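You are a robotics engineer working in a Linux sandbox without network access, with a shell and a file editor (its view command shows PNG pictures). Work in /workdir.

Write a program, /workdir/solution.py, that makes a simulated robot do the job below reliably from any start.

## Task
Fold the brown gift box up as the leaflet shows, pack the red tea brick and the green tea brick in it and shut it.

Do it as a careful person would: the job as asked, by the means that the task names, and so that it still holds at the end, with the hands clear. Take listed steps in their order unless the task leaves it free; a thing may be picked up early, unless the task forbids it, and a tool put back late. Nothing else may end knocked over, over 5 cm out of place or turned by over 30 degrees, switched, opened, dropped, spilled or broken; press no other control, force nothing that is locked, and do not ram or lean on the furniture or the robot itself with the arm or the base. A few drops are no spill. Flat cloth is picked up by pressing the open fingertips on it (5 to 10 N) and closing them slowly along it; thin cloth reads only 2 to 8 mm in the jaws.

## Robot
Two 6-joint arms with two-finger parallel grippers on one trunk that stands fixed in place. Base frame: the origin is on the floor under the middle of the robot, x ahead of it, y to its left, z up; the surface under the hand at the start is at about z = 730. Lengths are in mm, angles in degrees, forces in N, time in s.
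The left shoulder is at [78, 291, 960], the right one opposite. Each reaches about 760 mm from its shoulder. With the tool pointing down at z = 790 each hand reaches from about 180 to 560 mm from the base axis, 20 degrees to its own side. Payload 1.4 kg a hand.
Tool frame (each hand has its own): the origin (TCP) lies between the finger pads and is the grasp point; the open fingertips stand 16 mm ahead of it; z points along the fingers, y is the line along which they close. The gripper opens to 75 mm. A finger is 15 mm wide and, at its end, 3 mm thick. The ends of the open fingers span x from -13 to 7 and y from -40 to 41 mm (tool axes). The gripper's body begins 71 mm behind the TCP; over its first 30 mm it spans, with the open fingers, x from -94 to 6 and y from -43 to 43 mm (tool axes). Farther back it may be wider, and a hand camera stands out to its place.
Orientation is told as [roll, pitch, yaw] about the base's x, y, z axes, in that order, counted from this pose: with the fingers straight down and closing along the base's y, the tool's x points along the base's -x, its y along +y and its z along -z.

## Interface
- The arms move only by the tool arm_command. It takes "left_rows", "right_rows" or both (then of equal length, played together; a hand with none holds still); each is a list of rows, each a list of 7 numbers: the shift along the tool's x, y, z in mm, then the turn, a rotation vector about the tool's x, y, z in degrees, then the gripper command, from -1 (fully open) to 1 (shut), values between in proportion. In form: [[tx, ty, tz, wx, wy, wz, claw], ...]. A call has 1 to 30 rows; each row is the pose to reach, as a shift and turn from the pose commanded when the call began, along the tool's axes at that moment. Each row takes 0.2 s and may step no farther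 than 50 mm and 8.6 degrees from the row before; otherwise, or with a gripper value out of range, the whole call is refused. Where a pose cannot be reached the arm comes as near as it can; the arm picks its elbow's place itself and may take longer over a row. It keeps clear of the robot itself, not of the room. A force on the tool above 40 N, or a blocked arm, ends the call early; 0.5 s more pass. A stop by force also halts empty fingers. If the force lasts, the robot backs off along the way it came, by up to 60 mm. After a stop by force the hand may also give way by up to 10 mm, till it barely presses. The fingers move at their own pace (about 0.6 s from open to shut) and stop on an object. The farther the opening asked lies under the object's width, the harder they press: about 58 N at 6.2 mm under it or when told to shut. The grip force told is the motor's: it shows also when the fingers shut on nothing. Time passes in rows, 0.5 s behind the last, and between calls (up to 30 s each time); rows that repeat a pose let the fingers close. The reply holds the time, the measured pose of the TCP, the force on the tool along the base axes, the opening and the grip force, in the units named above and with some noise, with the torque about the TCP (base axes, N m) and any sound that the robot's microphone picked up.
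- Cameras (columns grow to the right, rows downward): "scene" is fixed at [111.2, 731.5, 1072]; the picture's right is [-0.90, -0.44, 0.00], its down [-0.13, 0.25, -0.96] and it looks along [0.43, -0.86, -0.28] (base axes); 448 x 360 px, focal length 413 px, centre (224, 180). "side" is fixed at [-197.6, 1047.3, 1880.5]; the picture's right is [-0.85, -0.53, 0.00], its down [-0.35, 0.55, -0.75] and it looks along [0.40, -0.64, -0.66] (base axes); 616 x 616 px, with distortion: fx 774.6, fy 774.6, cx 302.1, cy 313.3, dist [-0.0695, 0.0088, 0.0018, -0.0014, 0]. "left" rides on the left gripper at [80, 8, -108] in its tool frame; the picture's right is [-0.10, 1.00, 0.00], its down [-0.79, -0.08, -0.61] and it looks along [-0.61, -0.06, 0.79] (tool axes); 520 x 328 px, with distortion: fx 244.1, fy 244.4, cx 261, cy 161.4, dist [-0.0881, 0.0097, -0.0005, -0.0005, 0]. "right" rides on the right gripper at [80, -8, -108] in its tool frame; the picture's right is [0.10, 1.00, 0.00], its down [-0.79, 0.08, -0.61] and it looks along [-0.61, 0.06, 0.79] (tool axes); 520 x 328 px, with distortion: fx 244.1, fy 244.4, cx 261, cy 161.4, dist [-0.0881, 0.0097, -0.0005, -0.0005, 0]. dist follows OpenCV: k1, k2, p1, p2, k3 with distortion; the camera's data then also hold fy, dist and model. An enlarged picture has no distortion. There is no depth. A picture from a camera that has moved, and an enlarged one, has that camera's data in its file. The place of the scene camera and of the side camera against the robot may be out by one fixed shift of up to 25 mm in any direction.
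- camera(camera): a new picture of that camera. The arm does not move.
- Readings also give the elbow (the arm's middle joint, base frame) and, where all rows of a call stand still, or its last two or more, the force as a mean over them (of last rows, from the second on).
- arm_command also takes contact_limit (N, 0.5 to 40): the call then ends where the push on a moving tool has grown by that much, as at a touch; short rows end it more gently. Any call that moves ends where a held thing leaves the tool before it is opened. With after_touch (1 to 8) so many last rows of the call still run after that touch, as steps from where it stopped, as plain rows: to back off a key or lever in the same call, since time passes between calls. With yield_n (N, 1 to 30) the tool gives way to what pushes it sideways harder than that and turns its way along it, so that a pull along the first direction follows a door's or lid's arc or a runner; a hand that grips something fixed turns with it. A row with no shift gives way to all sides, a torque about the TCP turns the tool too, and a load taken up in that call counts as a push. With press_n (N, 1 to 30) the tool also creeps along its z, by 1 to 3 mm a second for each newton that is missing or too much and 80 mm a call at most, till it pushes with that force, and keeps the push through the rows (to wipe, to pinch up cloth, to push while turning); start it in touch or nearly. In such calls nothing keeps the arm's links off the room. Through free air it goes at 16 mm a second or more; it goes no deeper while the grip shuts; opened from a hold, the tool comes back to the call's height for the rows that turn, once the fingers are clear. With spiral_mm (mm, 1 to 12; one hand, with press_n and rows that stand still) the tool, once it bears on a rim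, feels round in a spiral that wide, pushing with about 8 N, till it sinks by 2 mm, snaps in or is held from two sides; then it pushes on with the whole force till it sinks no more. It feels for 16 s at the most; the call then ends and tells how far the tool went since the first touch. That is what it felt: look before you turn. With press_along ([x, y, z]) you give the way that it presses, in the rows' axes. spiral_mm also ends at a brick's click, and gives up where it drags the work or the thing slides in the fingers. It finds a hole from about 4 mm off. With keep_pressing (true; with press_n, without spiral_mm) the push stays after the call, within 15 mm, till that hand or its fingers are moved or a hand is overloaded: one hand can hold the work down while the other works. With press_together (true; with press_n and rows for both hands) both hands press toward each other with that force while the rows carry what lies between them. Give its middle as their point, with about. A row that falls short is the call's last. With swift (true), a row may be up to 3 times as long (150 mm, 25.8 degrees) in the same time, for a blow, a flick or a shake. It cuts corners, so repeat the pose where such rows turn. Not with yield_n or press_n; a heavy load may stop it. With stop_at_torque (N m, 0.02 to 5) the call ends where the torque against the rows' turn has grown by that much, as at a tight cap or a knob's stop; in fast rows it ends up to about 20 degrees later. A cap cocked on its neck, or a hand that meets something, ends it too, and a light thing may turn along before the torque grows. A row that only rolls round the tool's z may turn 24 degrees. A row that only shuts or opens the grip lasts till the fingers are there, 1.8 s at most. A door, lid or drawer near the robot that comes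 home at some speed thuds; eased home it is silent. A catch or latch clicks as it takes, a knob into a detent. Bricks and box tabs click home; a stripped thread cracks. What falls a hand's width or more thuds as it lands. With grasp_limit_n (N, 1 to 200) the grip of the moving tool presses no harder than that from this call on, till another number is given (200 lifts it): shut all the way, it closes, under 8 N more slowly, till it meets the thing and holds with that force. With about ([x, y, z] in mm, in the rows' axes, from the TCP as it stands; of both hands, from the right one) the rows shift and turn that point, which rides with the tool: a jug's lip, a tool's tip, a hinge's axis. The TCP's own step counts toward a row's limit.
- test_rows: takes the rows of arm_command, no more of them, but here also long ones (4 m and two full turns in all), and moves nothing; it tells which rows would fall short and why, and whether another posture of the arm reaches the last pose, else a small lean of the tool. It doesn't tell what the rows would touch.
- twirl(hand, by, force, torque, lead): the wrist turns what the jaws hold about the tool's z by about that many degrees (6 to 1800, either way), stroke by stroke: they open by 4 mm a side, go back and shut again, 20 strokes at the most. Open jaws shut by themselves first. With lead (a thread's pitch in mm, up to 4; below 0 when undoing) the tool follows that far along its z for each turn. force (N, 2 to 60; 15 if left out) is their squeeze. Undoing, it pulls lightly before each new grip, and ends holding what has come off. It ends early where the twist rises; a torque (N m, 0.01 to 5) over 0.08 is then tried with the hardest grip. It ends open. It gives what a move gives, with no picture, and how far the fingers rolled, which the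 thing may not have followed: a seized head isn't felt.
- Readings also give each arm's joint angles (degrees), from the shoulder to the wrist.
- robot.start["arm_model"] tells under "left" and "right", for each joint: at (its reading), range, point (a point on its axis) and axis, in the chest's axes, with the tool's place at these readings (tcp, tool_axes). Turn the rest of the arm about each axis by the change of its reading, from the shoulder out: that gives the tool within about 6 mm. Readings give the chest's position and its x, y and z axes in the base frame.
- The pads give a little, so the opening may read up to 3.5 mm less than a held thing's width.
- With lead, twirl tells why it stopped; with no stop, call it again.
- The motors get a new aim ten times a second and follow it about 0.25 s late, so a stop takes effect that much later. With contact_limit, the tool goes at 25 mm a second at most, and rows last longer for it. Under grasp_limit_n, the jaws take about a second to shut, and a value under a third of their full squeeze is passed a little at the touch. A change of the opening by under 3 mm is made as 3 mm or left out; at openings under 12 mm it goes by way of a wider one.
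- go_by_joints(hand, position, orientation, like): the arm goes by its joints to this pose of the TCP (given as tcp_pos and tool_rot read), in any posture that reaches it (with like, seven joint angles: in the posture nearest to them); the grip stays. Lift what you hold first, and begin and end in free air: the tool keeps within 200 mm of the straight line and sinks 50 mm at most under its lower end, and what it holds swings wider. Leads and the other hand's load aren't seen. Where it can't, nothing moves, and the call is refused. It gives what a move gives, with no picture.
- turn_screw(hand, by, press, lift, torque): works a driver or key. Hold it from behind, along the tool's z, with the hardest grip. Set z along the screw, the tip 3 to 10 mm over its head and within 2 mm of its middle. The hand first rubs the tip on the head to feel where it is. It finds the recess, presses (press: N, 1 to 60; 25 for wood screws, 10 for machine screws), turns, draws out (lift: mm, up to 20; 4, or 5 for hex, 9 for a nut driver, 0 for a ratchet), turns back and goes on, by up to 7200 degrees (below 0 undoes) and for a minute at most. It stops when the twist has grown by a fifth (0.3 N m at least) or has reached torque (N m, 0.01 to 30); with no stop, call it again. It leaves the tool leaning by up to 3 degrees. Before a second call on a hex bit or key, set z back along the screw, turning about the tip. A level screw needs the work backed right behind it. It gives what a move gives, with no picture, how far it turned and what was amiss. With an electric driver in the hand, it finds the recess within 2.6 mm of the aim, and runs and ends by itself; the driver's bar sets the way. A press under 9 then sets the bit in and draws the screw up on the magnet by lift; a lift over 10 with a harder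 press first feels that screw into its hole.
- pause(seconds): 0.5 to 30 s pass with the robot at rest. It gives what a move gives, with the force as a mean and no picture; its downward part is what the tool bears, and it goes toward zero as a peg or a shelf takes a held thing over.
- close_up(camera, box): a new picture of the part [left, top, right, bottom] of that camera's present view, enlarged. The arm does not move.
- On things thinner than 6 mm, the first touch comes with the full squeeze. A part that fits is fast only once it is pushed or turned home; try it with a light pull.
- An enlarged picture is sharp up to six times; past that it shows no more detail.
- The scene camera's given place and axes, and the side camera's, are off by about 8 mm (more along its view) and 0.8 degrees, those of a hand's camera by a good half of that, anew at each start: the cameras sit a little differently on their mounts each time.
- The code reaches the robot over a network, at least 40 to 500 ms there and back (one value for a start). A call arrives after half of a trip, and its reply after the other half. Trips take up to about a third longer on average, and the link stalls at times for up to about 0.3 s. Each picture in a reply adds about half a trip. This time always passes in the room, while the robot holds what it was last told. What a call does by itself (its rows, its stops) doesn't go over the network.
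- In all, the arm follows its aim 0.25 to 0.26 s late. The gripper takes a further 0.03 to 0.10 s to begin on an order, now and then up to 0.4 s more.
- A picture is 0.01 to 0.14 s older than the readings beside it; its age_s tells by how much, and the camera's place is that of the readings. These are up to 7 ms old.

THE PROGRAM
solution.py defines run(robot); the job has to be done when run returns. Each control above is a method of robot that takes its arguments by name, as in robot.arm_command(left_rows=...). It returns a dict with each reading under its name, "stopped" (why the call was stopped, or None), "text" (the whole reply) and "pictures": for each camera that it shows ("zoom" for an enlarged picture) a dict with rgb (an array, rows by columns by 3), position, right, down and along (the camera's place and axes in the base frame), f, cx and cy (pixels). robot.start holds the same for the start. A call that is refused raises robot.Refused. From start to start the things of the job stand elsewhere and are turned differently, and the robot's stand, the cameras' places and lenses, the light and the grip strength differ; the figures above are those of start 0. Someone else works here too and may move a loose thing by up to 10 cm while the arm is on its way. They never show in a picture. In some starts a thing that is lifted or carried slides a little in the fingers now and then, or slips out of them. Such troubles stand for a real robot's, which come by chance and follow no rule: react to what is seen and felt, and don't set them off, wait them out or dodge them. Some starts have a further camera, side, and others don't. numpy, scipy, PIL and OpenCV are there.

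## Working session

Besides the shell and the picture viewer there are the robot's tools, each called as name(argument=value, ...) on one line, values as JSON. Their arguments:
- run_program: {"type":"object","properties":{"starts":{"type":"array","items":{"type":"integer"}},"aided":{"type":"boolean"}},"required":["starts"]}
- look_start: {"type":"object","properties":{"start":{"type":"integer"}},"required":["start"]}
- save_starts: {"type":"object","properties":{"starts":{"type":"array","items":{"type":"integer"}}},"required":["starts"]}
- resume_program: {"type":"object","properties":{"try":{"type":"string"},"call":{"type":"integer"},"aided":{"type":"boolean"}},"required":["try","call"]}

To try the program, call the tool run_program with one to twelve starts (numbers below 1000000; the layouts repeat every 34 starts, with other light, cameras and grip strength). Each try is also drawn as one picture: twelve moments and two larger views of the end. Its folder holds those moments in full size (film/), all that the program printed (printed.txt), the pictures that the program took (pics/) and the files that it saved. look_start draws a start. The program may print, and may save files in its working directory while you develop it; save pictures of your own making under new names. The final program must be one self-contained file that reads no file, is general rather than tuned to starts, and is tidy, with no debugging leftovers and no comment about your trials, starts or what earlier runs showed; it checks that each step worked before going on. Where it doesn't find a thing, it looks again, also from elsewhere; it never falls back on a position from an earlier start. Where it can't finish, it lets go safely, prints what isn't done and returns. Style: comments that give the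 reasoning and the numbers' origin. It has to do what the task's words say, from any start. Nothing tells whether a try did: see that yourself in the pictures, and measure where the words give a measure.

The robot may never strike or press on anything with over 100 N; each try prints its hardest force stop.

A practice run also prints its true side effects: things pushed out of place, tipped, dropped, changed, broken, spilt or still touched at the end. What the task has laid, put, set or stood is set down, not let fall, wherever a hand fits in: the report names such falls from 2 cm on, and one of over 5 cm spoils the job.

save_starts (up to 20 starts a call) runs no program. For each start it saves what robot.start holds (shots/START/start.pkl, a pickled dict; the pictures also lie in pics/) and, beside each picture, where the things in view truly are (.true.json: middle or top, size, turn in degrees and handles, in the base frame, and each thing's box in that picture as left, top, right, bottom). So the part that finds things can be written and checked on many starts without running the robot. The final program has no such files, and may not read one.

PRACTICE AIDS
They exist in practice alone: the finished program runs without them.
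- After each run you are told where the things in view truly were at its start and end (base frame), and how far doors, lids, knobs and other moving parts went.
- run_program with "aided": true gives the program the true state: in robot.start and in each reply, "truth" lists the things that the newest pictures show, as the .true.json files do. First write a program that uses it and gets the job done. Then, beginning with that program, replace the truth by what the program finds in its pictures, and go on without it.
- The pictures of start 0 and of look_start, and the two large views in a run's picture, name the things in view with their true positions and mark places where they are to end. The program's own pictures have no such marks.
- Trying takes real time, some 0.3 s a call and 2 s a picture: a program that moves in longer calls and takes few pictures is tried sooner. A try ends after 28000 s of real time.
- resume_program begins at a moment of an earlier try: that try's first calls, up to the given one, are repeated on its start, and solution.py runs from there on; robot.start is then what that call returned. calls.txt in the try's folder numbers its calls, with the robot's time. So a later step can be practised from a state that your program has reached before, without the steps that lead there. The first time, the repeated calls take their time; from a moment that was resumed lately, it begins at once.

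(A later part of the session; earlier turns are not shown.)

View /workdir/runs/003_start0/film.png

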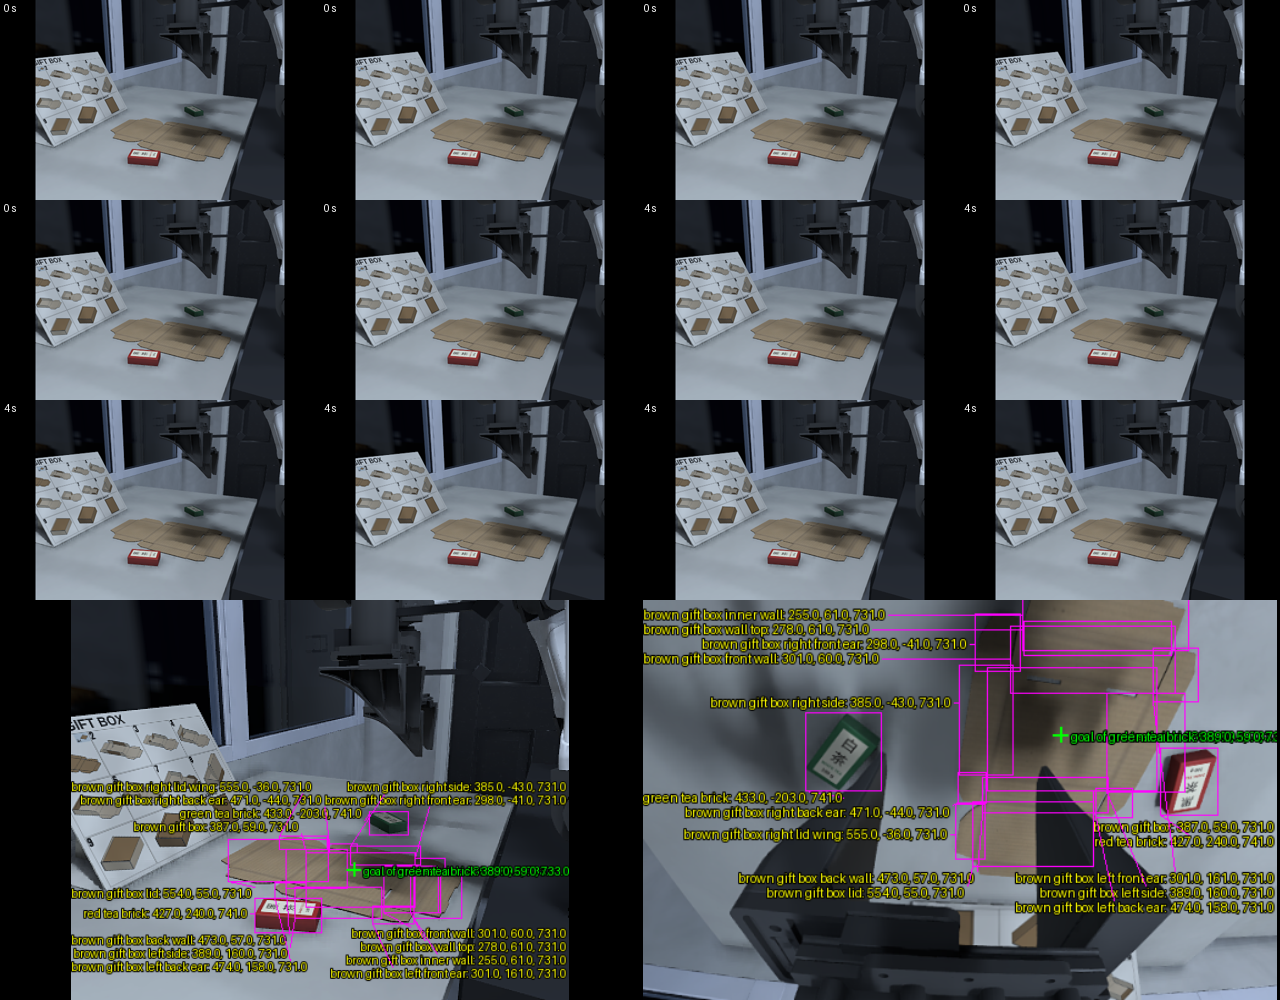

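View /workdir/runs/003_start0/pics/001_zoom.png

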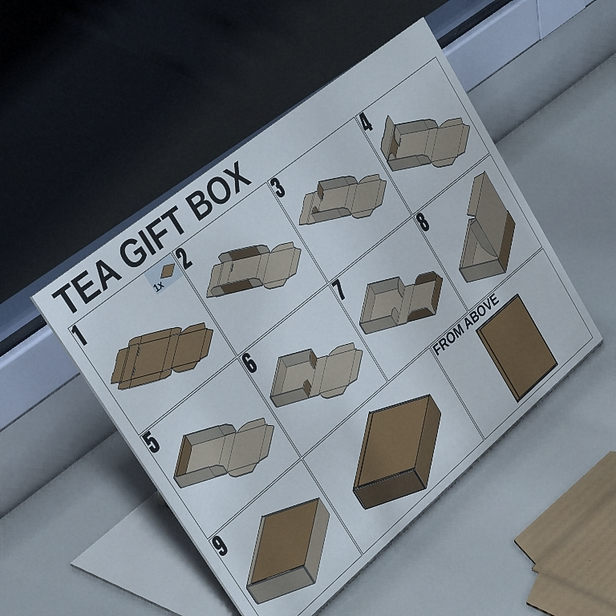

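View /workdir/runs/003_start0/pics/003_zoom.png

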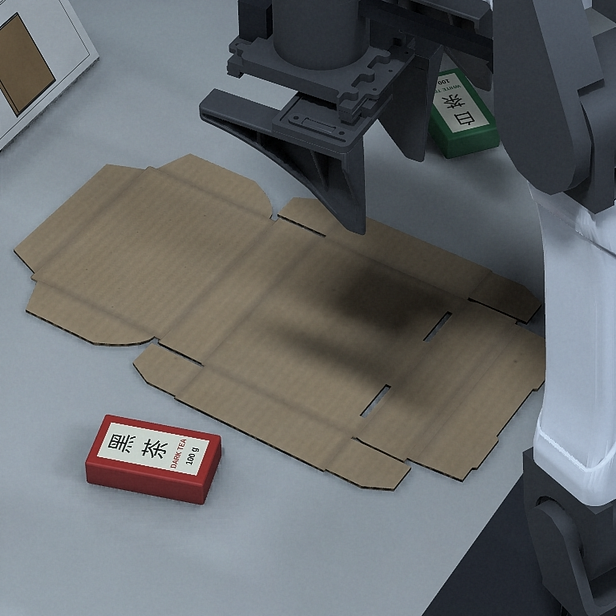

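View /workdir/runs/003_start0/pics/004_zoom.png

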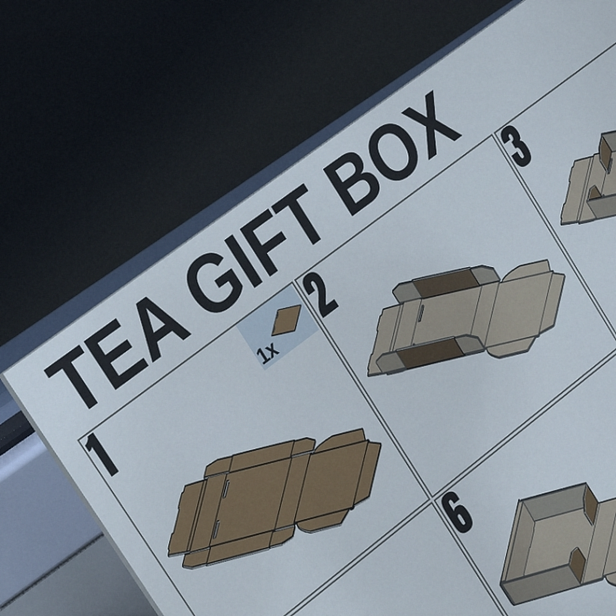

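View /workdir/runs/003_start0/pics/005_zoom.png

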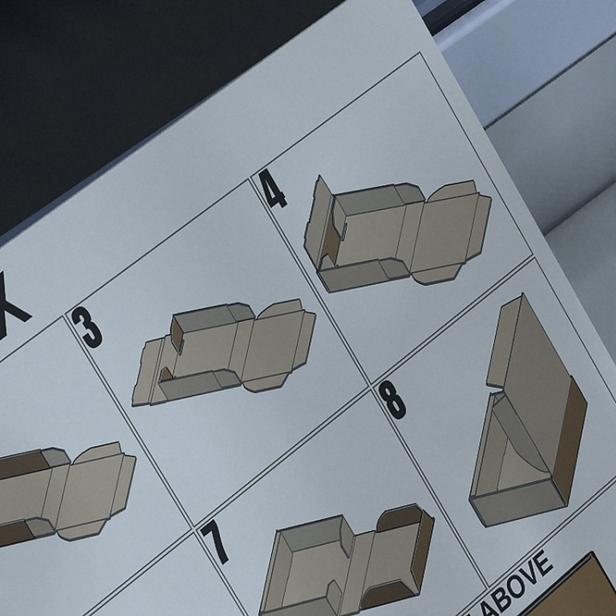

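View /workdir/runs/003_start0/pics/006_zoom.png

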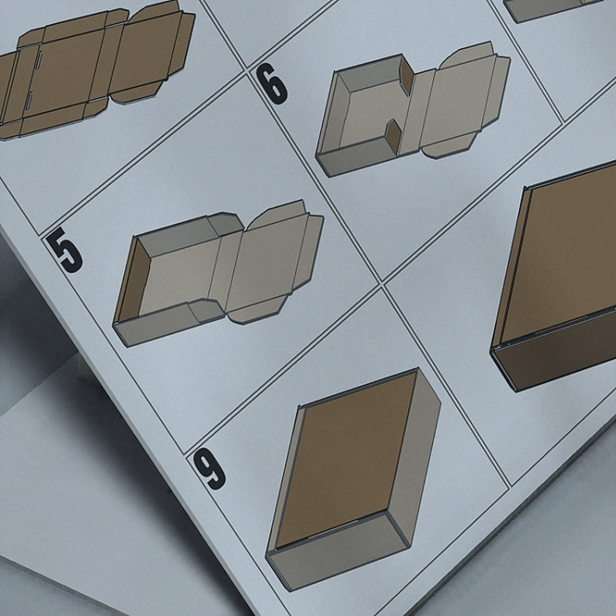

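View /workdir/runs/003_start0/pics/007_zoom.png

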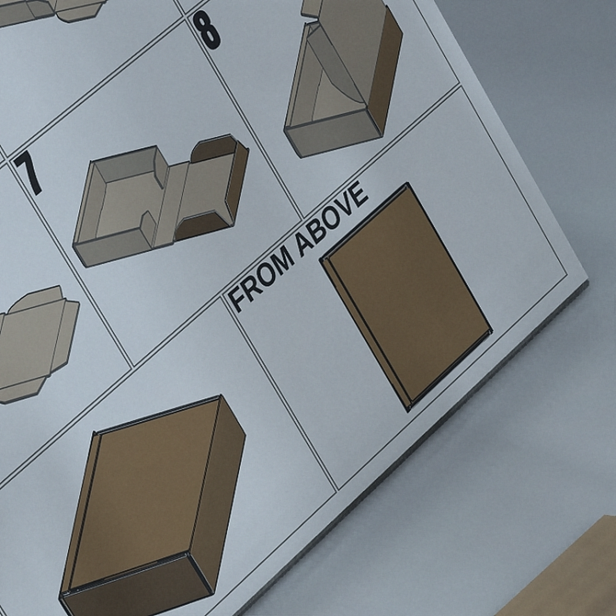

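```bash
cd /workdir; cat > /tmp/a.py <<'E'
import pickle, json, glob, numpy as np, collections
acc=collections.defaultdict(list)
for s in range(34):
    T={}
    for f in glob.glob(f'shots/{s}/pics/*.true.json'):
        for t in json.load(open(f))['things']: T[t['name']]=t
    b=T['brown gift box']; c=np.array(b['centre'])
    if 'brown gift box lid' not in T: print(s,list(T)); continue
    a=np.radians(b['yaw']+90)
    R=np.array([[np.cos(a),np.sin(a),0],[-np.sin(a),np.cos(a),0],[0,0,1]])
    print(s,b['yaw'],(R@(np.array(T['brown gift box lid']['centre'])-c)).round(1), [k for k in T if 'box' not in k])
    for k,t in T.items():
        if 'box' in k:
            for kk in ('centre','pivot','top'):
                if kk in t: acc[k,kk].append(R@(np.array(t[kk])-c))
            if 'handles' in t: acc[k,'h'].append(R@(np.array(t['handles'][0])-c))
for k,v in acc.items(): print(k,len(v),np.mean(v,0).round(1),np.std(v,0).round(1))
E
python3 /tmp/a.py
python3 - <<'E'
from PIL import Image
import os
for cam,n in (('side',0),('scene',1)):
    ims=[(s,Image.open(f'/workdir/shots/{s}/pics/000_{cam}.png')) for s in range(34) if os.path.exists(f'/workdir/shots/{s}/pics/000_{cam}.png')]
    print(cam,[(s,i.size) for s,i in ims])
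    W=300
    M=Image.new('RGB',(W*6,W*6))
    for k,(s,i) in enumerate(ims):
        M.paste(i.resize((W,int(W*i.size[1]/i.size[0]))),((s%6)*W,(s//6)*W))
    M.save(f'/tmp/m_{cam}.png')
E
```

```text
0 -91.0 [167.   -1.1   0. ] ['red tea brick', 'green tea brick']
1 -74.0 [167.4  -0.2   0. ] ['red tea brick', 'green tea brick']
2 ['brown gift box', 'red tea brick', 'brown gift box inside', 'green tea brick', 'brown gift box left front ear', 'brown gift box right side', 'brown gift box right front ear', 'brown gift box left side', 'brown gift box right back ear', 'brown gift box front wall', 'brown gift box wall top', 'brown gift box inner wall', 'brown gift box left back ear', 'brown gift box back wall', 'brown gift box right lid wing', 'brown gift box left lid wing']
3 ['brown gift box', 'red tea brick', 'brown gift box inside', 'green tea brick', 'brown gift box right front ear', 'brown gift box left front ear', 'brown gift box right side', 'brown gift box left side', 'brown gift box front wall', 'brown gift box wall top', 'brown gift box right back ear', 'brown gift box inner wall', 'brown gift box left back ear', 'brown gift box back wall', 'brown gift box right lid wing', 'brown gift box left lid wing']
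4 ['brown gift box', 'red tea brick', 'brown gift box inside', 'green tea brick', 'brown gift box left front ear', 'brown gift box right front ear', 'brown gift box left side', 'brown gift box right side', 'brown gift box front wall', 'brown gift box wall top', 'brown gift box inner wall', 'brown gift box left back ear', 'brown gift box right back ear', 'brown gift box back wall', 'brown gift box left lid wing', 'brown gift box right lid wing']
5 -94.0 [167.4  -0.3   0. ] ['red tea brick', 'green tea brick']
6 ['brown gift box', 'red tea brick', 'brown gift box inside', 'green tea brick', 'brown gift box left front ear', 'brown gift box inner wall', 'brown gift box wall top', 'brown gift box front wall', 'brown gift box left side', 'brown gift box right front ear', 'brown gift box left back ear', 'brown gift box right side', 'brown gift box back wall', 'brown gift box right back ear', 'brown gift box left lid wing']
7 -99.0 [167.3  -1.8   0. ] ['red tea brick', 'green tea brick']
8 -81.0 [167.2   0.9   0. ] ['red tea brick', 'green tea brick']
9 -51.0 [167.1  -0.2   0. ] ['red tea brick', 'green tea brick']
10 -123.0 [167.3   1.3   0. ] ['red tea brick', 'green tea brick']
11 -92.0 [167.1  -0.2   0. ] ['red tea brick', 'green tea brick']
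12 -77.0 [167.4   0.4   0. ] ['red tea brick', 'green tea brick']
13 -120.0 [167.1   0.6   0. ] ['red tea brick', 'green tea brick']
14 -99.0 [167.9   1.3   0. ] ['red tea brick', 'green tea brick']
15 -69.0 [167.5   1.    0. ] ['red tea brick', 'green tea brick']
16 ['brown gift box', 'red tea brick', 'brown gift box inside', 'green tea brick', 'brown gift box right front ear', 'brown gift box right side']
17 ['brown gift box', 'red tea brick', 'brown gift box inside', 'green tea brick', 'brown gift box right front ear']
18 -85.0 [167.7   0.4   0. ] ['red tea brick', 'green tea brick']
19 134.0 [167.6  -0.6   0. ] ['red tea brick', 'green tea brick']
20 -86.0 [167.4  -0.7   0. ] ['red tea brick', 'green tea brick']
21 -87.0 [168.1  -1.8   0. ] ['red tea brick', 'green tea brick']
22 -126.0 [167.6   0.7   0. ] ['red tea brick', 'green tea brick']
23 -109.0 [167.    0.4   0. ] ['red tea brick', 'green tea brick']
24 ['brown gift box', 'red tea brick', 'brown gift box inside', 'green tea brick', 'brown gift box left front ear']
25 -103.0 [167.1   0.6   0. ] ['red tea brick', 'green tea brick']
26 -95.0 [166.8  -1.5   0. ] ['red tea brick', 'green tea brick']
27 ['brown gift box', 'red tea brick', 'brown gift box inside', 'green tea brick']
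28 -104.0 [167.1  -0.6   0. ] ['red tea brick', 'green tea brick']
29 -89.0 [167.   -0.9   0. ] ['red tea brick', 'green tea brick']
30 -83.0 [167.3   0.6   0. ] ['red tea brick', 'green tea brick']
31 ['brown gift box', 'red tea brick', 'brown gift box inside', 'green tea brick', 'brown gift box left front ear', 'brown gift box left side']
32 94.0 [166.4   0.4   0. ] ['red tea brick', 'green tea brick']
33 -107.0 [167.    0.9   0. ] ['red tea brick', 'green tea brick']
('brown gift box', 'centre') 25 [0. 0. 0.] [0. 0. 0.]
('brown gift box inside', 'top') 25 [ 1.8 -0.2  2. ] [0.4 0.4 0. ]
('brown gift box right front ear', 'centre') 25 [ -87.3 -101.     0. ] [0.6 0.6 0. ]
('brown gift box right front ear', 'pivot') 25 [ -63.1 -101.7    0. ] [0.6 0.5 0. ]
('brown gift box right front ear', 'h') 25 [-105.5  -96.7    0. ] [0.5 0.6 0. ]
('brown gift box right side', 'centre') 25 [ 1.000e-01 -1.013e+02  0.000e+00] [0.7 0.4 0. ]
('brown gift box right side', 'pivot') 25 [ -0.  -81.7   0. ] [0.6 0.5 0. ]
('brown gift box front wall', 'centre') 25 [-86.3  -0.1   0. ] [0.4 0.6 0. ]
('brown gift box front wall', 'pivot') 25 [-66.6  -0.    0. ] [0.5 0.5 0. ]
('brown gift box wall top', 'centre') 25 [-1.09e+02 -1.00e-01  0.00e+00] [0.3 0.6 0. ]
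('brown gift box wall top', 'pivot') 25 [-105.6   -0.2    0. ] [0.4 0.6 0. ]
('brown gift box right back ear', 'centre') 24 [  85.5 -101.     0. ] [0.6 0.6 0. ]
('brown gift box right back ear', 'pivot') 24 [  63.3 -101.8    0. ] [0.6 0.4 0. ]
('brown gift box right back ear', 'h') 24 [101.8 -96.8   0. ] [0.7 0.5 0. ]
('brown gift box inner wall', 'centre') 23 [-131.6   -0.2    0. ] [0.4 0.5 0. ]
('brown gift box inner wall', 'pivot') 23 [-1.123e+02 -1.000e-01  0.000e+00] [0.4 0.6 0. ]
('brown gift box inner wall', 'h') 23 [-1.427e+02 -1.000e-01  0.000e+00] [0.4 0.8 0. ]
('brown gift box left front ear', 'centre') 22 [-87.4 100.8   0. ] [0.6 0.5 0. ]
('brown gift box left front ear', 'pivot') 22 [-63.2 101.7   0. ] [0.5 0.6 0. ]
('brown gift box left front ear', 'h') 22 [-105.5   92.7    0. ] [0.5 0.5 0. ]
('brown gift box back wall', 'centre') 25 [86.2 -0.   0. ] [0.4 0.4 0. ]
('brown gift box back wall', 'pivot') 25 [66.7 -0.1  0. ] [0.4 0.4 0. ]
('brown gift box left side', 'centre') 25 [1.000e-01 1.011e+02 0.000e+00] [0.6 0.4 0. ]
('brown gift box left side', 'pivot') 25 [-0.  81.4  0. ] [0.5 0.4 0. ]
('brown gift box right lid wing', 'centre') 12 [169.7 -91.6   0. ] [0.7 0.8 0. ]
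('brown gift box right lid wing', 'pivot') 12 [167.3 -77.1   0. ] [0.4 0.8 0. ]
('brown gift box right lid wing', 'h') 12 [ 178.3 -100.2    0. ] [0.7 0.9 0. ]
('brown gift box lid', 'centre') 25 [167.3  -0.    0. ] [0.3 0.9 0. ]
('brown gift box lid', 'pivot') 25 [ 1.057e+02 -1.000e-01  0.000e+00] [0.4 0.5 0. ]
('brown gift box left back ear', 'centre') 25 [ 85.4 100.8   0. ] [0.5 0.5 0. ]
('brown gift box left back ear', 'pivot') 25 [ 63.2 101.7   0. ] [0.5 0.4 0. ]
('brown gift box left back ear', 'h') 25 [101.6  92.7   0. ] [0.6 0.6 0. ]
('brown gift box left lid wing', 'centre') 15 [169.7  91.4   0. ] [0.4 0.8 0. ]
('brown gift box left lid wing', 'pivot') 15 [167.4  76.9   0. ] [0.3 0.8 0. ]
('brown gift box left lid wing', 'h') 15 [178.3 100.    0. ] [0.6 0.8 0. ]
('brown gift box lid flap', 'centre') 4 [243.3  -0.8   0. ] [0.2 0.8 0. ]
('brown gift box lid flap', 'pivot') 4 [228.3  -0.7   0. ] [0.2 0.5 0. ]
('brown gift box lid flap', 'h') 4 [251.3  -0.7   0. ] [0.3 0.5 0. ]
side [(0, (616, 616)), (1, (616, 616)), (2, (616, 616)), (3, (616, 616)), (4, (616, 616)), (5, (616, 616)), (6, (616, 616)), (7, (616, 616)), (8, (616, 616)), (9, (616, 616)), (10, (616, 616)), (11, (616, 616)), (12, (616, 616)), (13, (616, 616)), (14, (616, 616)), (15, (616, 616)), (16, (616, 616)), (17, (616, 616)), (18, (616, 616)), (19, (616, 616)), (20, (616, 616)), (21, (616, 616)), (22, (616, 616)), (23, (616, 616)), (24, (616, 616)), (25, (616, 616)), (26, (616, 616)), (27, (616, 616)), (28, (616, 616)), (29, (616, 616)), (30, (616, 616)), (31, (616, 616)), (32, (616, 616)), (33, (616, 616))]
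scene [(0, (448, 360)), (1, (448, 360)), (2, (448, 360)), (3, (448, 360)), (4, (448, 360)), (5, (448, 360)), (6, (448, 360)), (7, (448, 360)), (8, (448, 360)), (9, (448, 360)), (10, (448, 360)), (11, (448, 360)), (12, (448, 360)), (13, (448, 360)), (14, (448, 360)), (15, (448, 360)), (16, (448, 360)), (17, (448, 360)), (18, (448, 360)), (19, (448, 360)), (20, (448, 360)), (21, (448, 360)), (22, (448, 360)), (23, (448, 360)), (24, (448, 360)), (25, (448, 360)), (26, (448, 360)), (27, (448, 360)), (28, (448, 360)), (29, (448, 360)), (30, (448, 360)), (31, (448, 360)), (32, (448, 360)), (33, (448, 360))]
```

View /tmp/m_side.png

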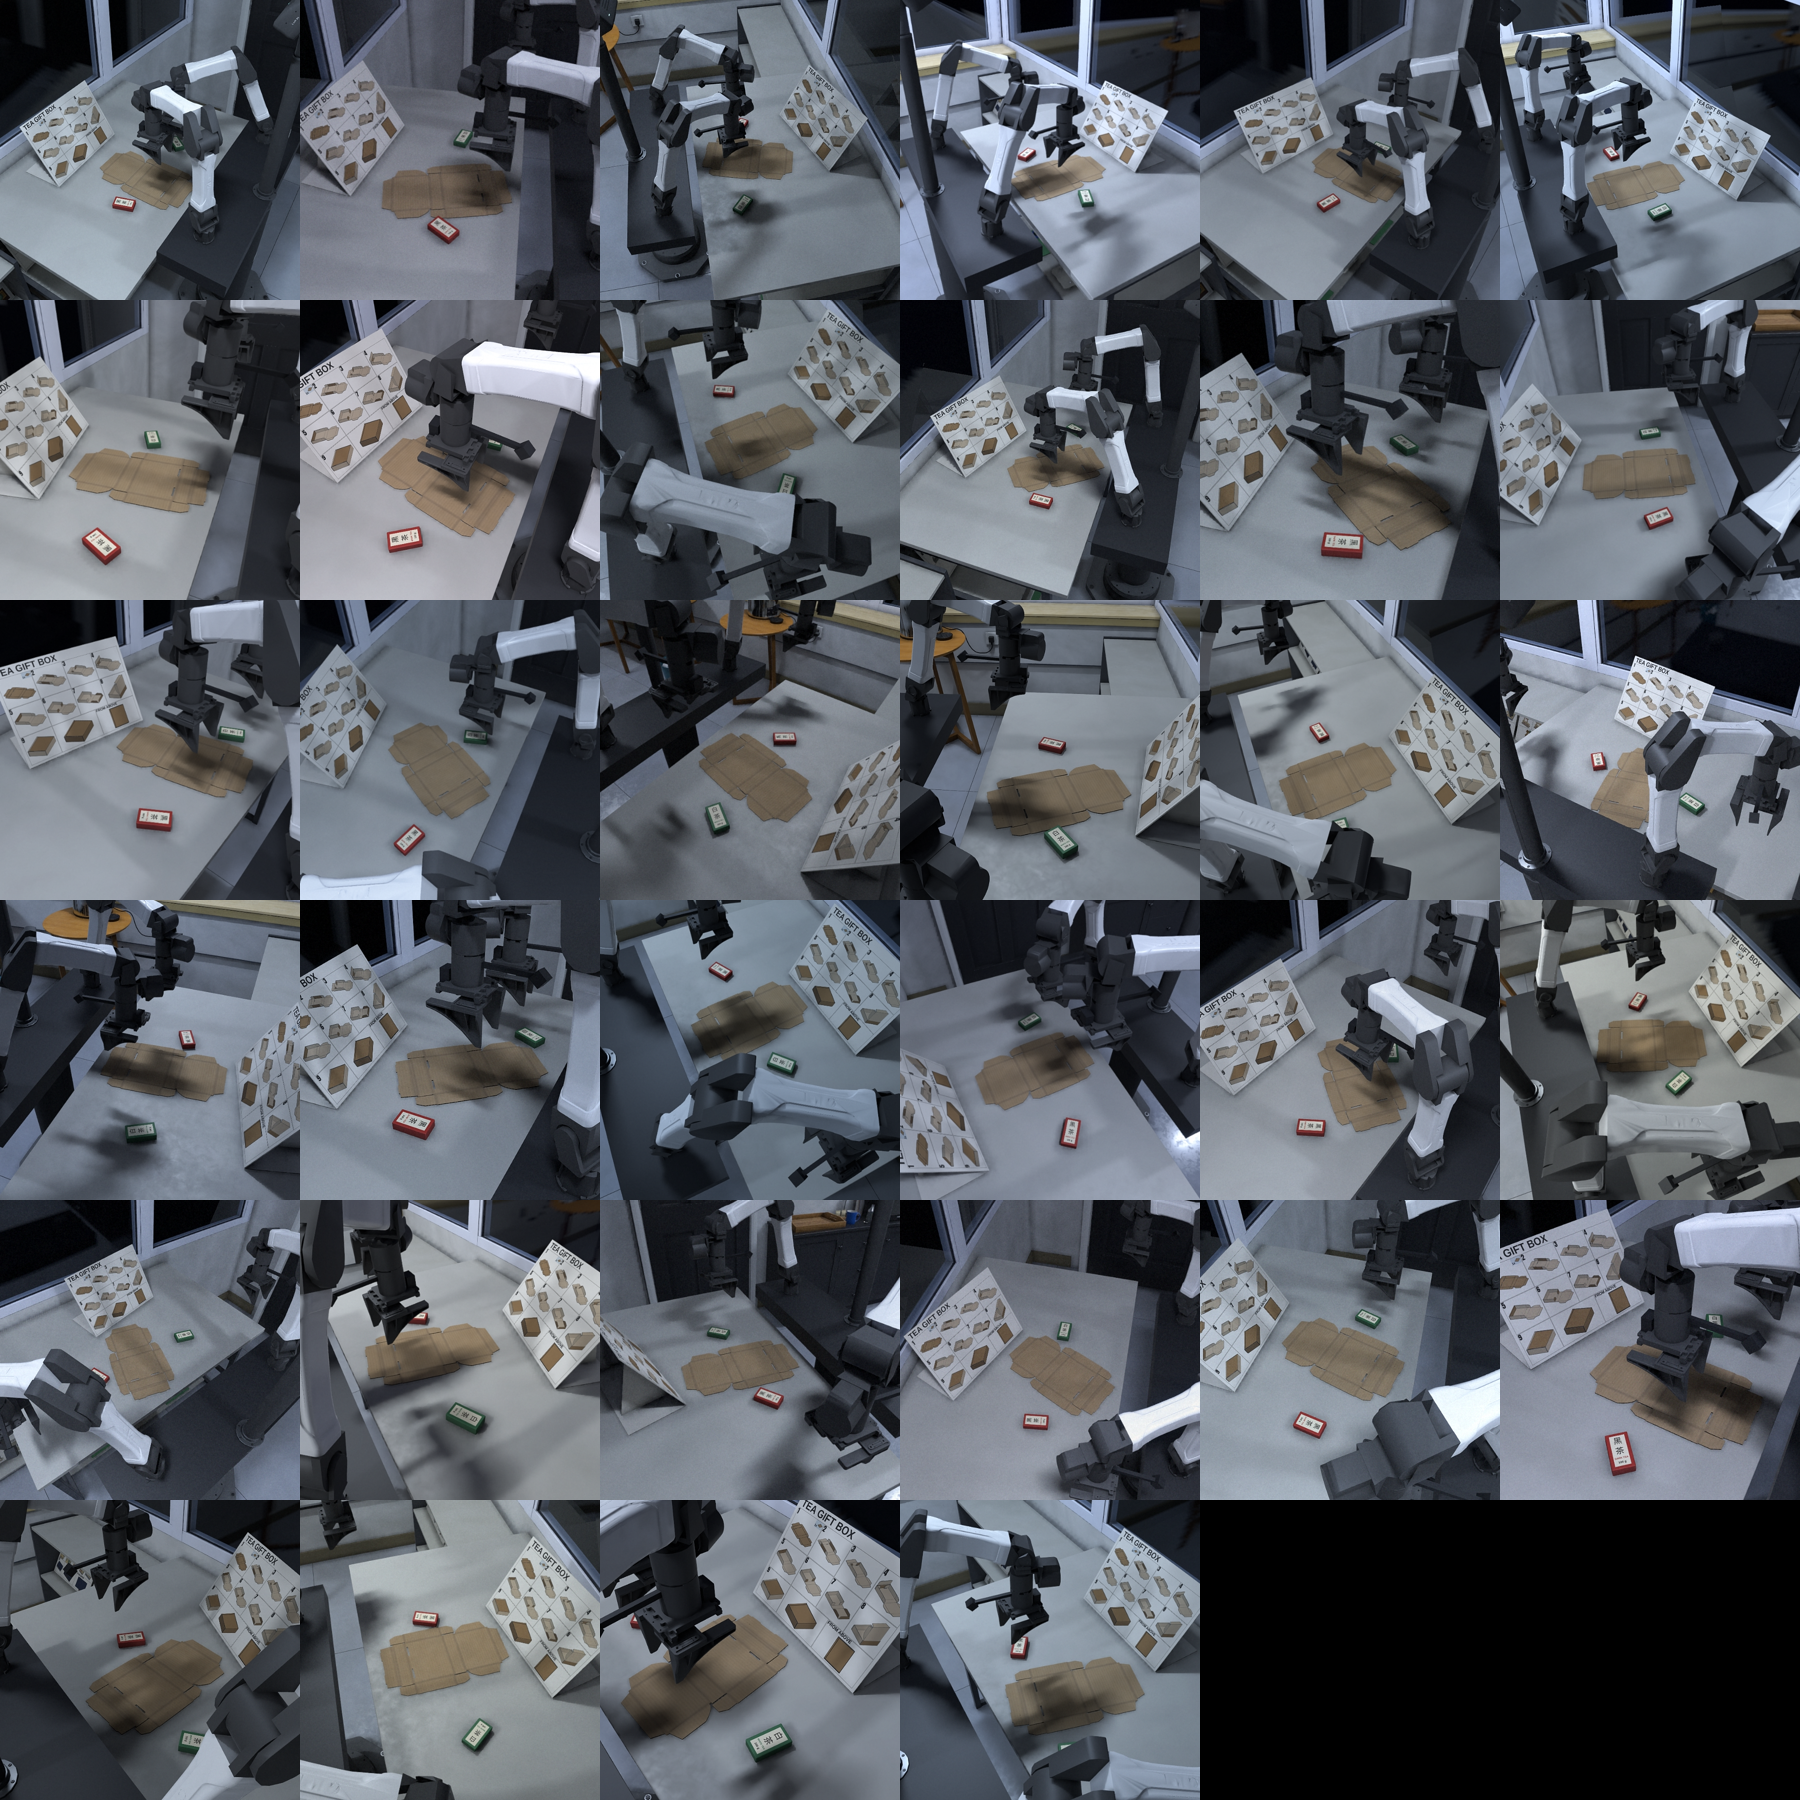

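View /tmp/m_scene.png

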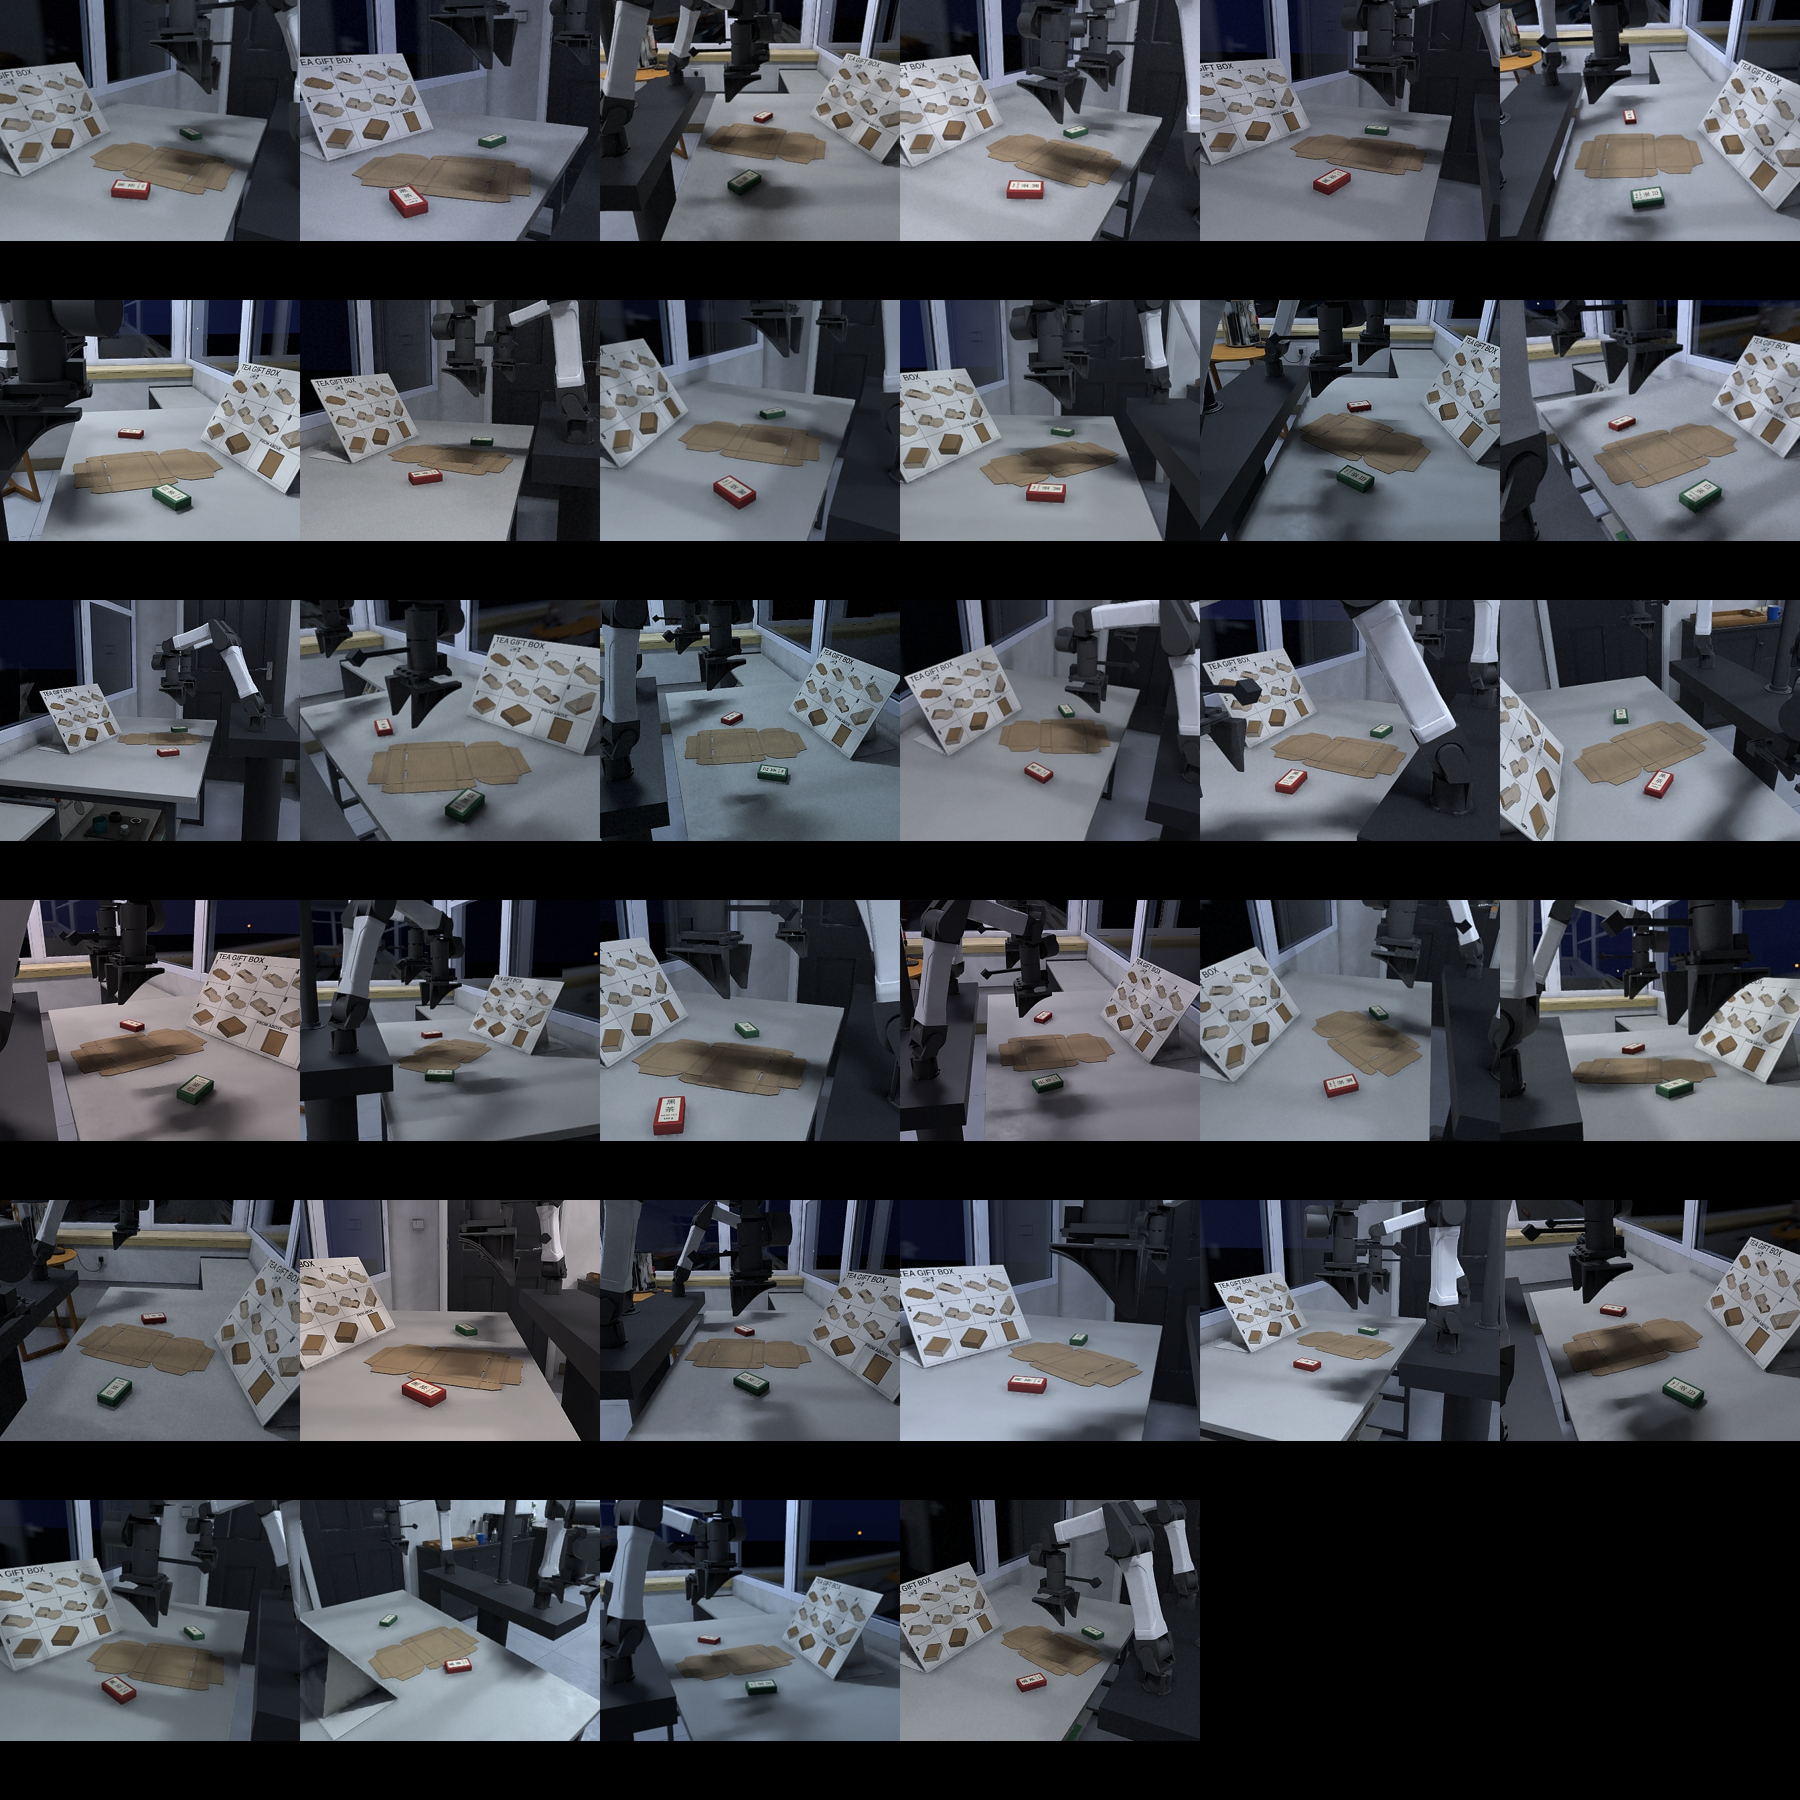

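```bash
mkdir -p /workdir/dev; cd /workdir
cat > solution.py <<'E'
import numpy as np, cv2, time
from scipy.spatial.transform import Rotation as Rot
R0=np.diag([-1.,1,-1])
def pose(r,h):
    return np.array(r[h+'_tcp_pos']), Rot.from_euler('xyz',r[h+'_tool_rot'],degrees=True).as_matrix()@R0
def rows_to(p0,Ra,p1,Rb,g,n=None):
    d=Ra.T@(p1-p0); w=Rot.from_matrix(Ra.T@Rb).as_rotvec(degrees=True)
    n=n or int(max(np.linalg.norm(d)/25,np.linalg.norm(w)/6,2))+1
    return [[*(d*k/n),*(w*k/n),g] for k in range(1,n+1)]
def run(robot):
    print(dir(robot))
    r=robot.start
    t=time.time()
    rows={}
    for h,p,e in (('left',[380,200,830],[0,0,0]),('right',[380,-100,830],[0,0,90])):
        rows[h+'_rows']=rows_to(*pose(r,h),np.array(p),Rot.from_euler('xyz',e,degrees=True).as_matrix()@R0,-1,20)
    print(robot.test_rows(**rows))
    r=robot.arm_command(**rows)
    print(time.time()-t)
    print({k:v for k,v in r.items() if k not in('pictures','truth')}, list(r['pictures']), [t['name'] for t in r.get('truth',[])])
    for cam in ('left','right','scene','side'):
        r=robot.camera(camera=cam)
        print(time.time()-t,r['text'],list(r))
    r=robot.close_up(camera='scene',box=[170,110,330,240])
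    r=robot.close_up(camera='side',box=[250,250,400,400])
    r=robot.pause(seconds=1); print(time.time()-t,r['text'])
    r=robot.arm_command(left_rows=[[0,0,0,0,0,0,1]],right_rows=[[0,0,0,0,0,0,1]]); print(time.time()-t,r['text'])
    r=robot.close_up(camera='scene',box=[170,110,330,240])
    r=robot.close_up(camera='left',box=[160,60,360,260])
    for k in range(6):
        r=robot.arm_command(left_rows=[[2,0,0,0,0,0,1]]); print(time.time()-t,r['time'],r['left_tcp_pos'],r['left_tool_rot'],r['left_ft_force'])
    for k in range(6):
        r=robot.arm_command(left_rows=[[-2,0,0,0,0,0,1]]); print(time.time()-t,r['time'],r['left_tcp_pos'],r['left_tool_rot'],r['left_ft_force'])
E
```

```text
(no output)
```

run_program(starts=[0], aided=true)

```text
start 0: the program ran to its end; ended at 26 s after 24 calls; force stops 0; side effects: none; picture: runs/004_start0/film.png
truly, at the start (base frame, mm): brown gift box middle [387.0, 59.0, 731.0], turned -91.0 degrees; red tea brick middle [427.0, 240.0, 741.0], turned -72.0 degrees; brown gift box inside top [389.0, 59.0, 733.0], turned -91.0 degrees; green tea brick middle [433.0, -203.0, 741.0], turned 52.0 degrees; brown gift box right front ear middle [298.0, -41.0, 731.0], turned to -0.0 degrees (shut 90.0, open 0.0); brown gift box right side middle [385.0, -43.0, 731.0], turned to 0.0 degrees (shut 90.0, open 0.0); brown gift box front wall middle [301.0, 60.0, 731.0], turned to -0.0 degrees (shut 90.0, open 0.0); brown gift box wall top middle [278.0, 61.0, 731.0], turned to -0.0 degrees (shut 90.0, open 0.0); brown gift box right back ear middle [471.0, -44.0, 731.0], turned to 0.0 degrees (shut 90.0, open 0.0); brown gift box inner wall middle [255.0, 61.0, 731.0], turned to 0.0 degrees (shut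 90.0, open 0.0); brown gift box left front ear middle [301.0, 161.0, 731.0], turned to -0.0 degrees (shut 90.0, open 0.0); brown gift box back wall middle [473.0, 57.0, 731.0], turned to -0.0 degrees (shut 90.0, open 0.0); brown gift box left side middle [389.0, 160.0, 731.0], turned to 0.0 degrees (shut 90.0, open 0.0); brown gift box right lid wing middle [555.0, -36.0, 731.0], turned to 0.0 degrees (shut 90.0, open 0.0); brown gift box lid middle [554.0, 55.0, 731.0], turned to 0.0 degrees (shut 90.0, open 0.0); brown gift box left back ear middle [474.0, 158.0, 731.0], turned to 0.0 degrees (shut 90.0, open 0.0)
truly, at the end (base frame, mm): brown gift box middle [387.0, 59.0, 731.0], turned -91.0 degrees; red tea brick middle [427.0, 240.0, 741.0], turned -72.0 degrees; brown gift box inside top [389.0, 59.0, 733.0], turned -91.0 degrees; green tea brick middle [433.0, -203.0, 741.0], turned 52.0 degrees; brown gift box left side middle [389.0, 160.0, 731.0], turned to 0.0 degrees (shut 90.0, open 0.0); brown gift box right side middle [385.0, -43.0, 731.0], turned to 0.0 degrees (shut 90.0, open 0.0); brown gift box left front ear middle [301.0, 161.0, 731.0], turned to -0.0 degrees (shut 90.0, open 0.0); brown gift box right front ear middle [298.0, -41.0, 731.0], turned to -0.0 degrees (shut 90.0, open 0.0); brown gift box left back ear middle [474.0, 158.0, 731.0], turned to 0.0 degrees (shut 90.0, open 0.0); brown gift box right back ear middle [471.0, -44.0, 731.0], turned to 0.0 degrees (shut 90.0, open 0.0); brown gift box front wall middle [301.0, 60.0, 731.0], turned to -0.0 degrees (shut 90.0, open 0.0); brown gift box back wall middle [473.0, 57.0, 731.0], turned to -0.0 degrees (shut 90.0, open 0.0); brown gift box wall top middle [278.0, 61.0, 731.0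], turned to -0.0 degrees (shut 90.0, open 0.0); brown gift box left lid wing middle [558.0, 147.0, 731.0], turned to 0.0 degrees (shut 90.0, open 0.0); brown gift box right lid wing middle [555.0, -36.0, 731.0], turned to 0.0 degrees (shut 90.0, open 0.0); brown gift box inner wall middle [255.0, 61.0, 731.0], turned to 0.0 degrees (shut 90.0, open 0.0)
truly, parts that move: brown gift box right front ear turns from 90 (shut) to 0 (open) degrees: -0 at the start, -0 to -0 on the way, -0 at the end; brown gift box right side turns from 90 (shut) to 0 (open) degrees: 0 at the start, 0 to 0 on the way, 0 at the end; brown gift box front wall turns from 90 (shut) to 0 (open) degrees: -0 at the start, -0 to -0 on the way, -0 at the end; brown gift box wall top turns from 90 (shut) to 0 (open) degrees: -0 at the start, -0 to -0 on the way, -0 at the end; brown gift box right back ear turns from 90 (shut) to 0 (open) degrees: 0 at the start, 0 to 0 on the way, 0 at the end; brown gift box inner wall turns from 90 (shut) to 0 (open) degrees: 0 at the start, 0 to 0 on the way, 0 at the end; brown gift box left front ear turns from 90 (shut) to 0 (open) degrees: -0 at the start, -0 to -0 on the way, -0 at the end; brown gift box back wall turns from 90 (shut) to 0 (open) degrees: -0 at the start, -0 to -0 on the way, -0 at the end
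0.1]
left_mean force: [-1.47, 0.25, 0.21]
left_torque: [0.02, 0.0, -0.02]
left_gripper_width: 75.0
left_grasp_force: 0.1
left_joint angles: [15.5, 30.4, 0.0, 101.1, 48.8, 89.8, 15.7]
left_elbow: [208.0, 258.8, 1188.1]
right_tcp_pos: [378.2, -100.9, 831.0]
right_tool_rot: [0.4, -0.2, 89.4]
right_ft_force: [-0.4, 0.3, 0.1]
right_mean force: [-0.22, -0.01, 0.53]
right_torque: [0.0, 0.01, -0.02]
right_gripper_width: 75.0
right_grasp_force: 0.1
right_joint angles: [37.2, 35.2, 0.0, 92.9, 52.1, 89.6, -52.2]
right_elbow: [197.1, -196.0, 1176.1]
chest position: [0.1, -0.2, 960.1]
chest axes: [[1.0, 0.0, 0.0], [0.0, 1.0, 0.0], [0.0, 0.0, 1.0]]
19.230189561843872 time: 12.0
left_tcp_pos: [379.0, 199.0, 830.6]
left_tool_rot: [-0.2, 0.1, 0.3]
left_ft_force: [0.1, 0.6, 0.3]
left_mean force: [-0.32, 0.42, 0.29]
left_torque: [0.0, 0.05, 0.02]
left_gripper_width: 0.0
left_grasp_force: 44.6
left_joint angles: [15.4, 30.3, 0.0, 101.1, 48.6, 89.8, 15.7]
left_elbow: [208.0, 258.8, 1188.1]
right_tcp_pos: [377.1, -100.0, 830.0]
right_tool_rot: [0.3, -0.1, 89.6]
right_ft_force: [-0.8, 0.6, 0.4]
right_mean force: [0.24, 0.0, 0.14]
right_torque: [0.03, 0.04, -0.03]
right_gripper_width: 0.0
right_grasp_force: 39.8
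right_joint angles: [37.4, 35.2, 0.0, 93.3, 51.7, 89.7, -52.2]
right_elbow: [197.0, -195.0, 1175.9]
left joints allow a turn about the tool's z of: [140.0, -100.0]
right joints allow a turn about the tool's z of: [180.0, -60.0]
chest position: [0.1, -0.2, 960.1]
chest axes: [[1.0, 0.0, 0.0], [0.0, 1.0, 0.0], [0.0, 0.0, 1.0]]
23.801671266555786 14.2 [376.9, 199.4, 829.3] [-0.1, 0.4, 0.3] [0.8, -0.8, 0.3]
24.965978384017944 15.4 [374.9, 199.2, 828.5] [-0.1, 0.5, 0.2] [2.0, -1.0, -0.2]
26.469365119934082 16.4 [372.6, 199.5, 828.6] [-0.1, 0.6, 0.2] [2.7, -0.4, 0.2]
28.045028686523438 17.5 [371.0, 200.0, 828.4] [-0.1, 0.6, 0.1] [2.0, -0.3, -0.8]
29.888630390167236 18.6 [368.3, 200.3, 828.5] [-0.1, 0.7, 0.1] [2.1, -0.5, 0.4]
31.016064882278442 19.7 [366.9, 200.7, 828.4] [-0.1, 0.6, 0.1] [1.1, 0.3, 0.2]
32.333374977111816 20.8 [368.5, 200.9, 829.1] [-0.1, 0.4, 0.2] [-0.1, 0.1, -0.6]
33.64774036407471 21.9 [372.1, 200.3, 830.6] [-0.3, -0.1, 0.2] [-2.2, 0.4, 0.2]
35.02672791481018 23.0 [375.0, 200.0, 830.7] [-0.3, -0.3, 0.3] [-2.5, -0.3, 0.5]
36.719698905944824 24.0 [376.7, 199.5, 830.9] [-0.3, -0.2, 0.3] [-1.5, 0.4, 0.1]
38.11624097824097 25.2 [378.8, 200.0, 831.1] [-0.3, -0.3, 0.4] [-1.2, 0.6, 0.3]
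39.451741218566895 26.3 [380.4, 199.5, 830.8] [-0.3, -0.4, 0.3] [-1.4, 0.6, 1.0]
```

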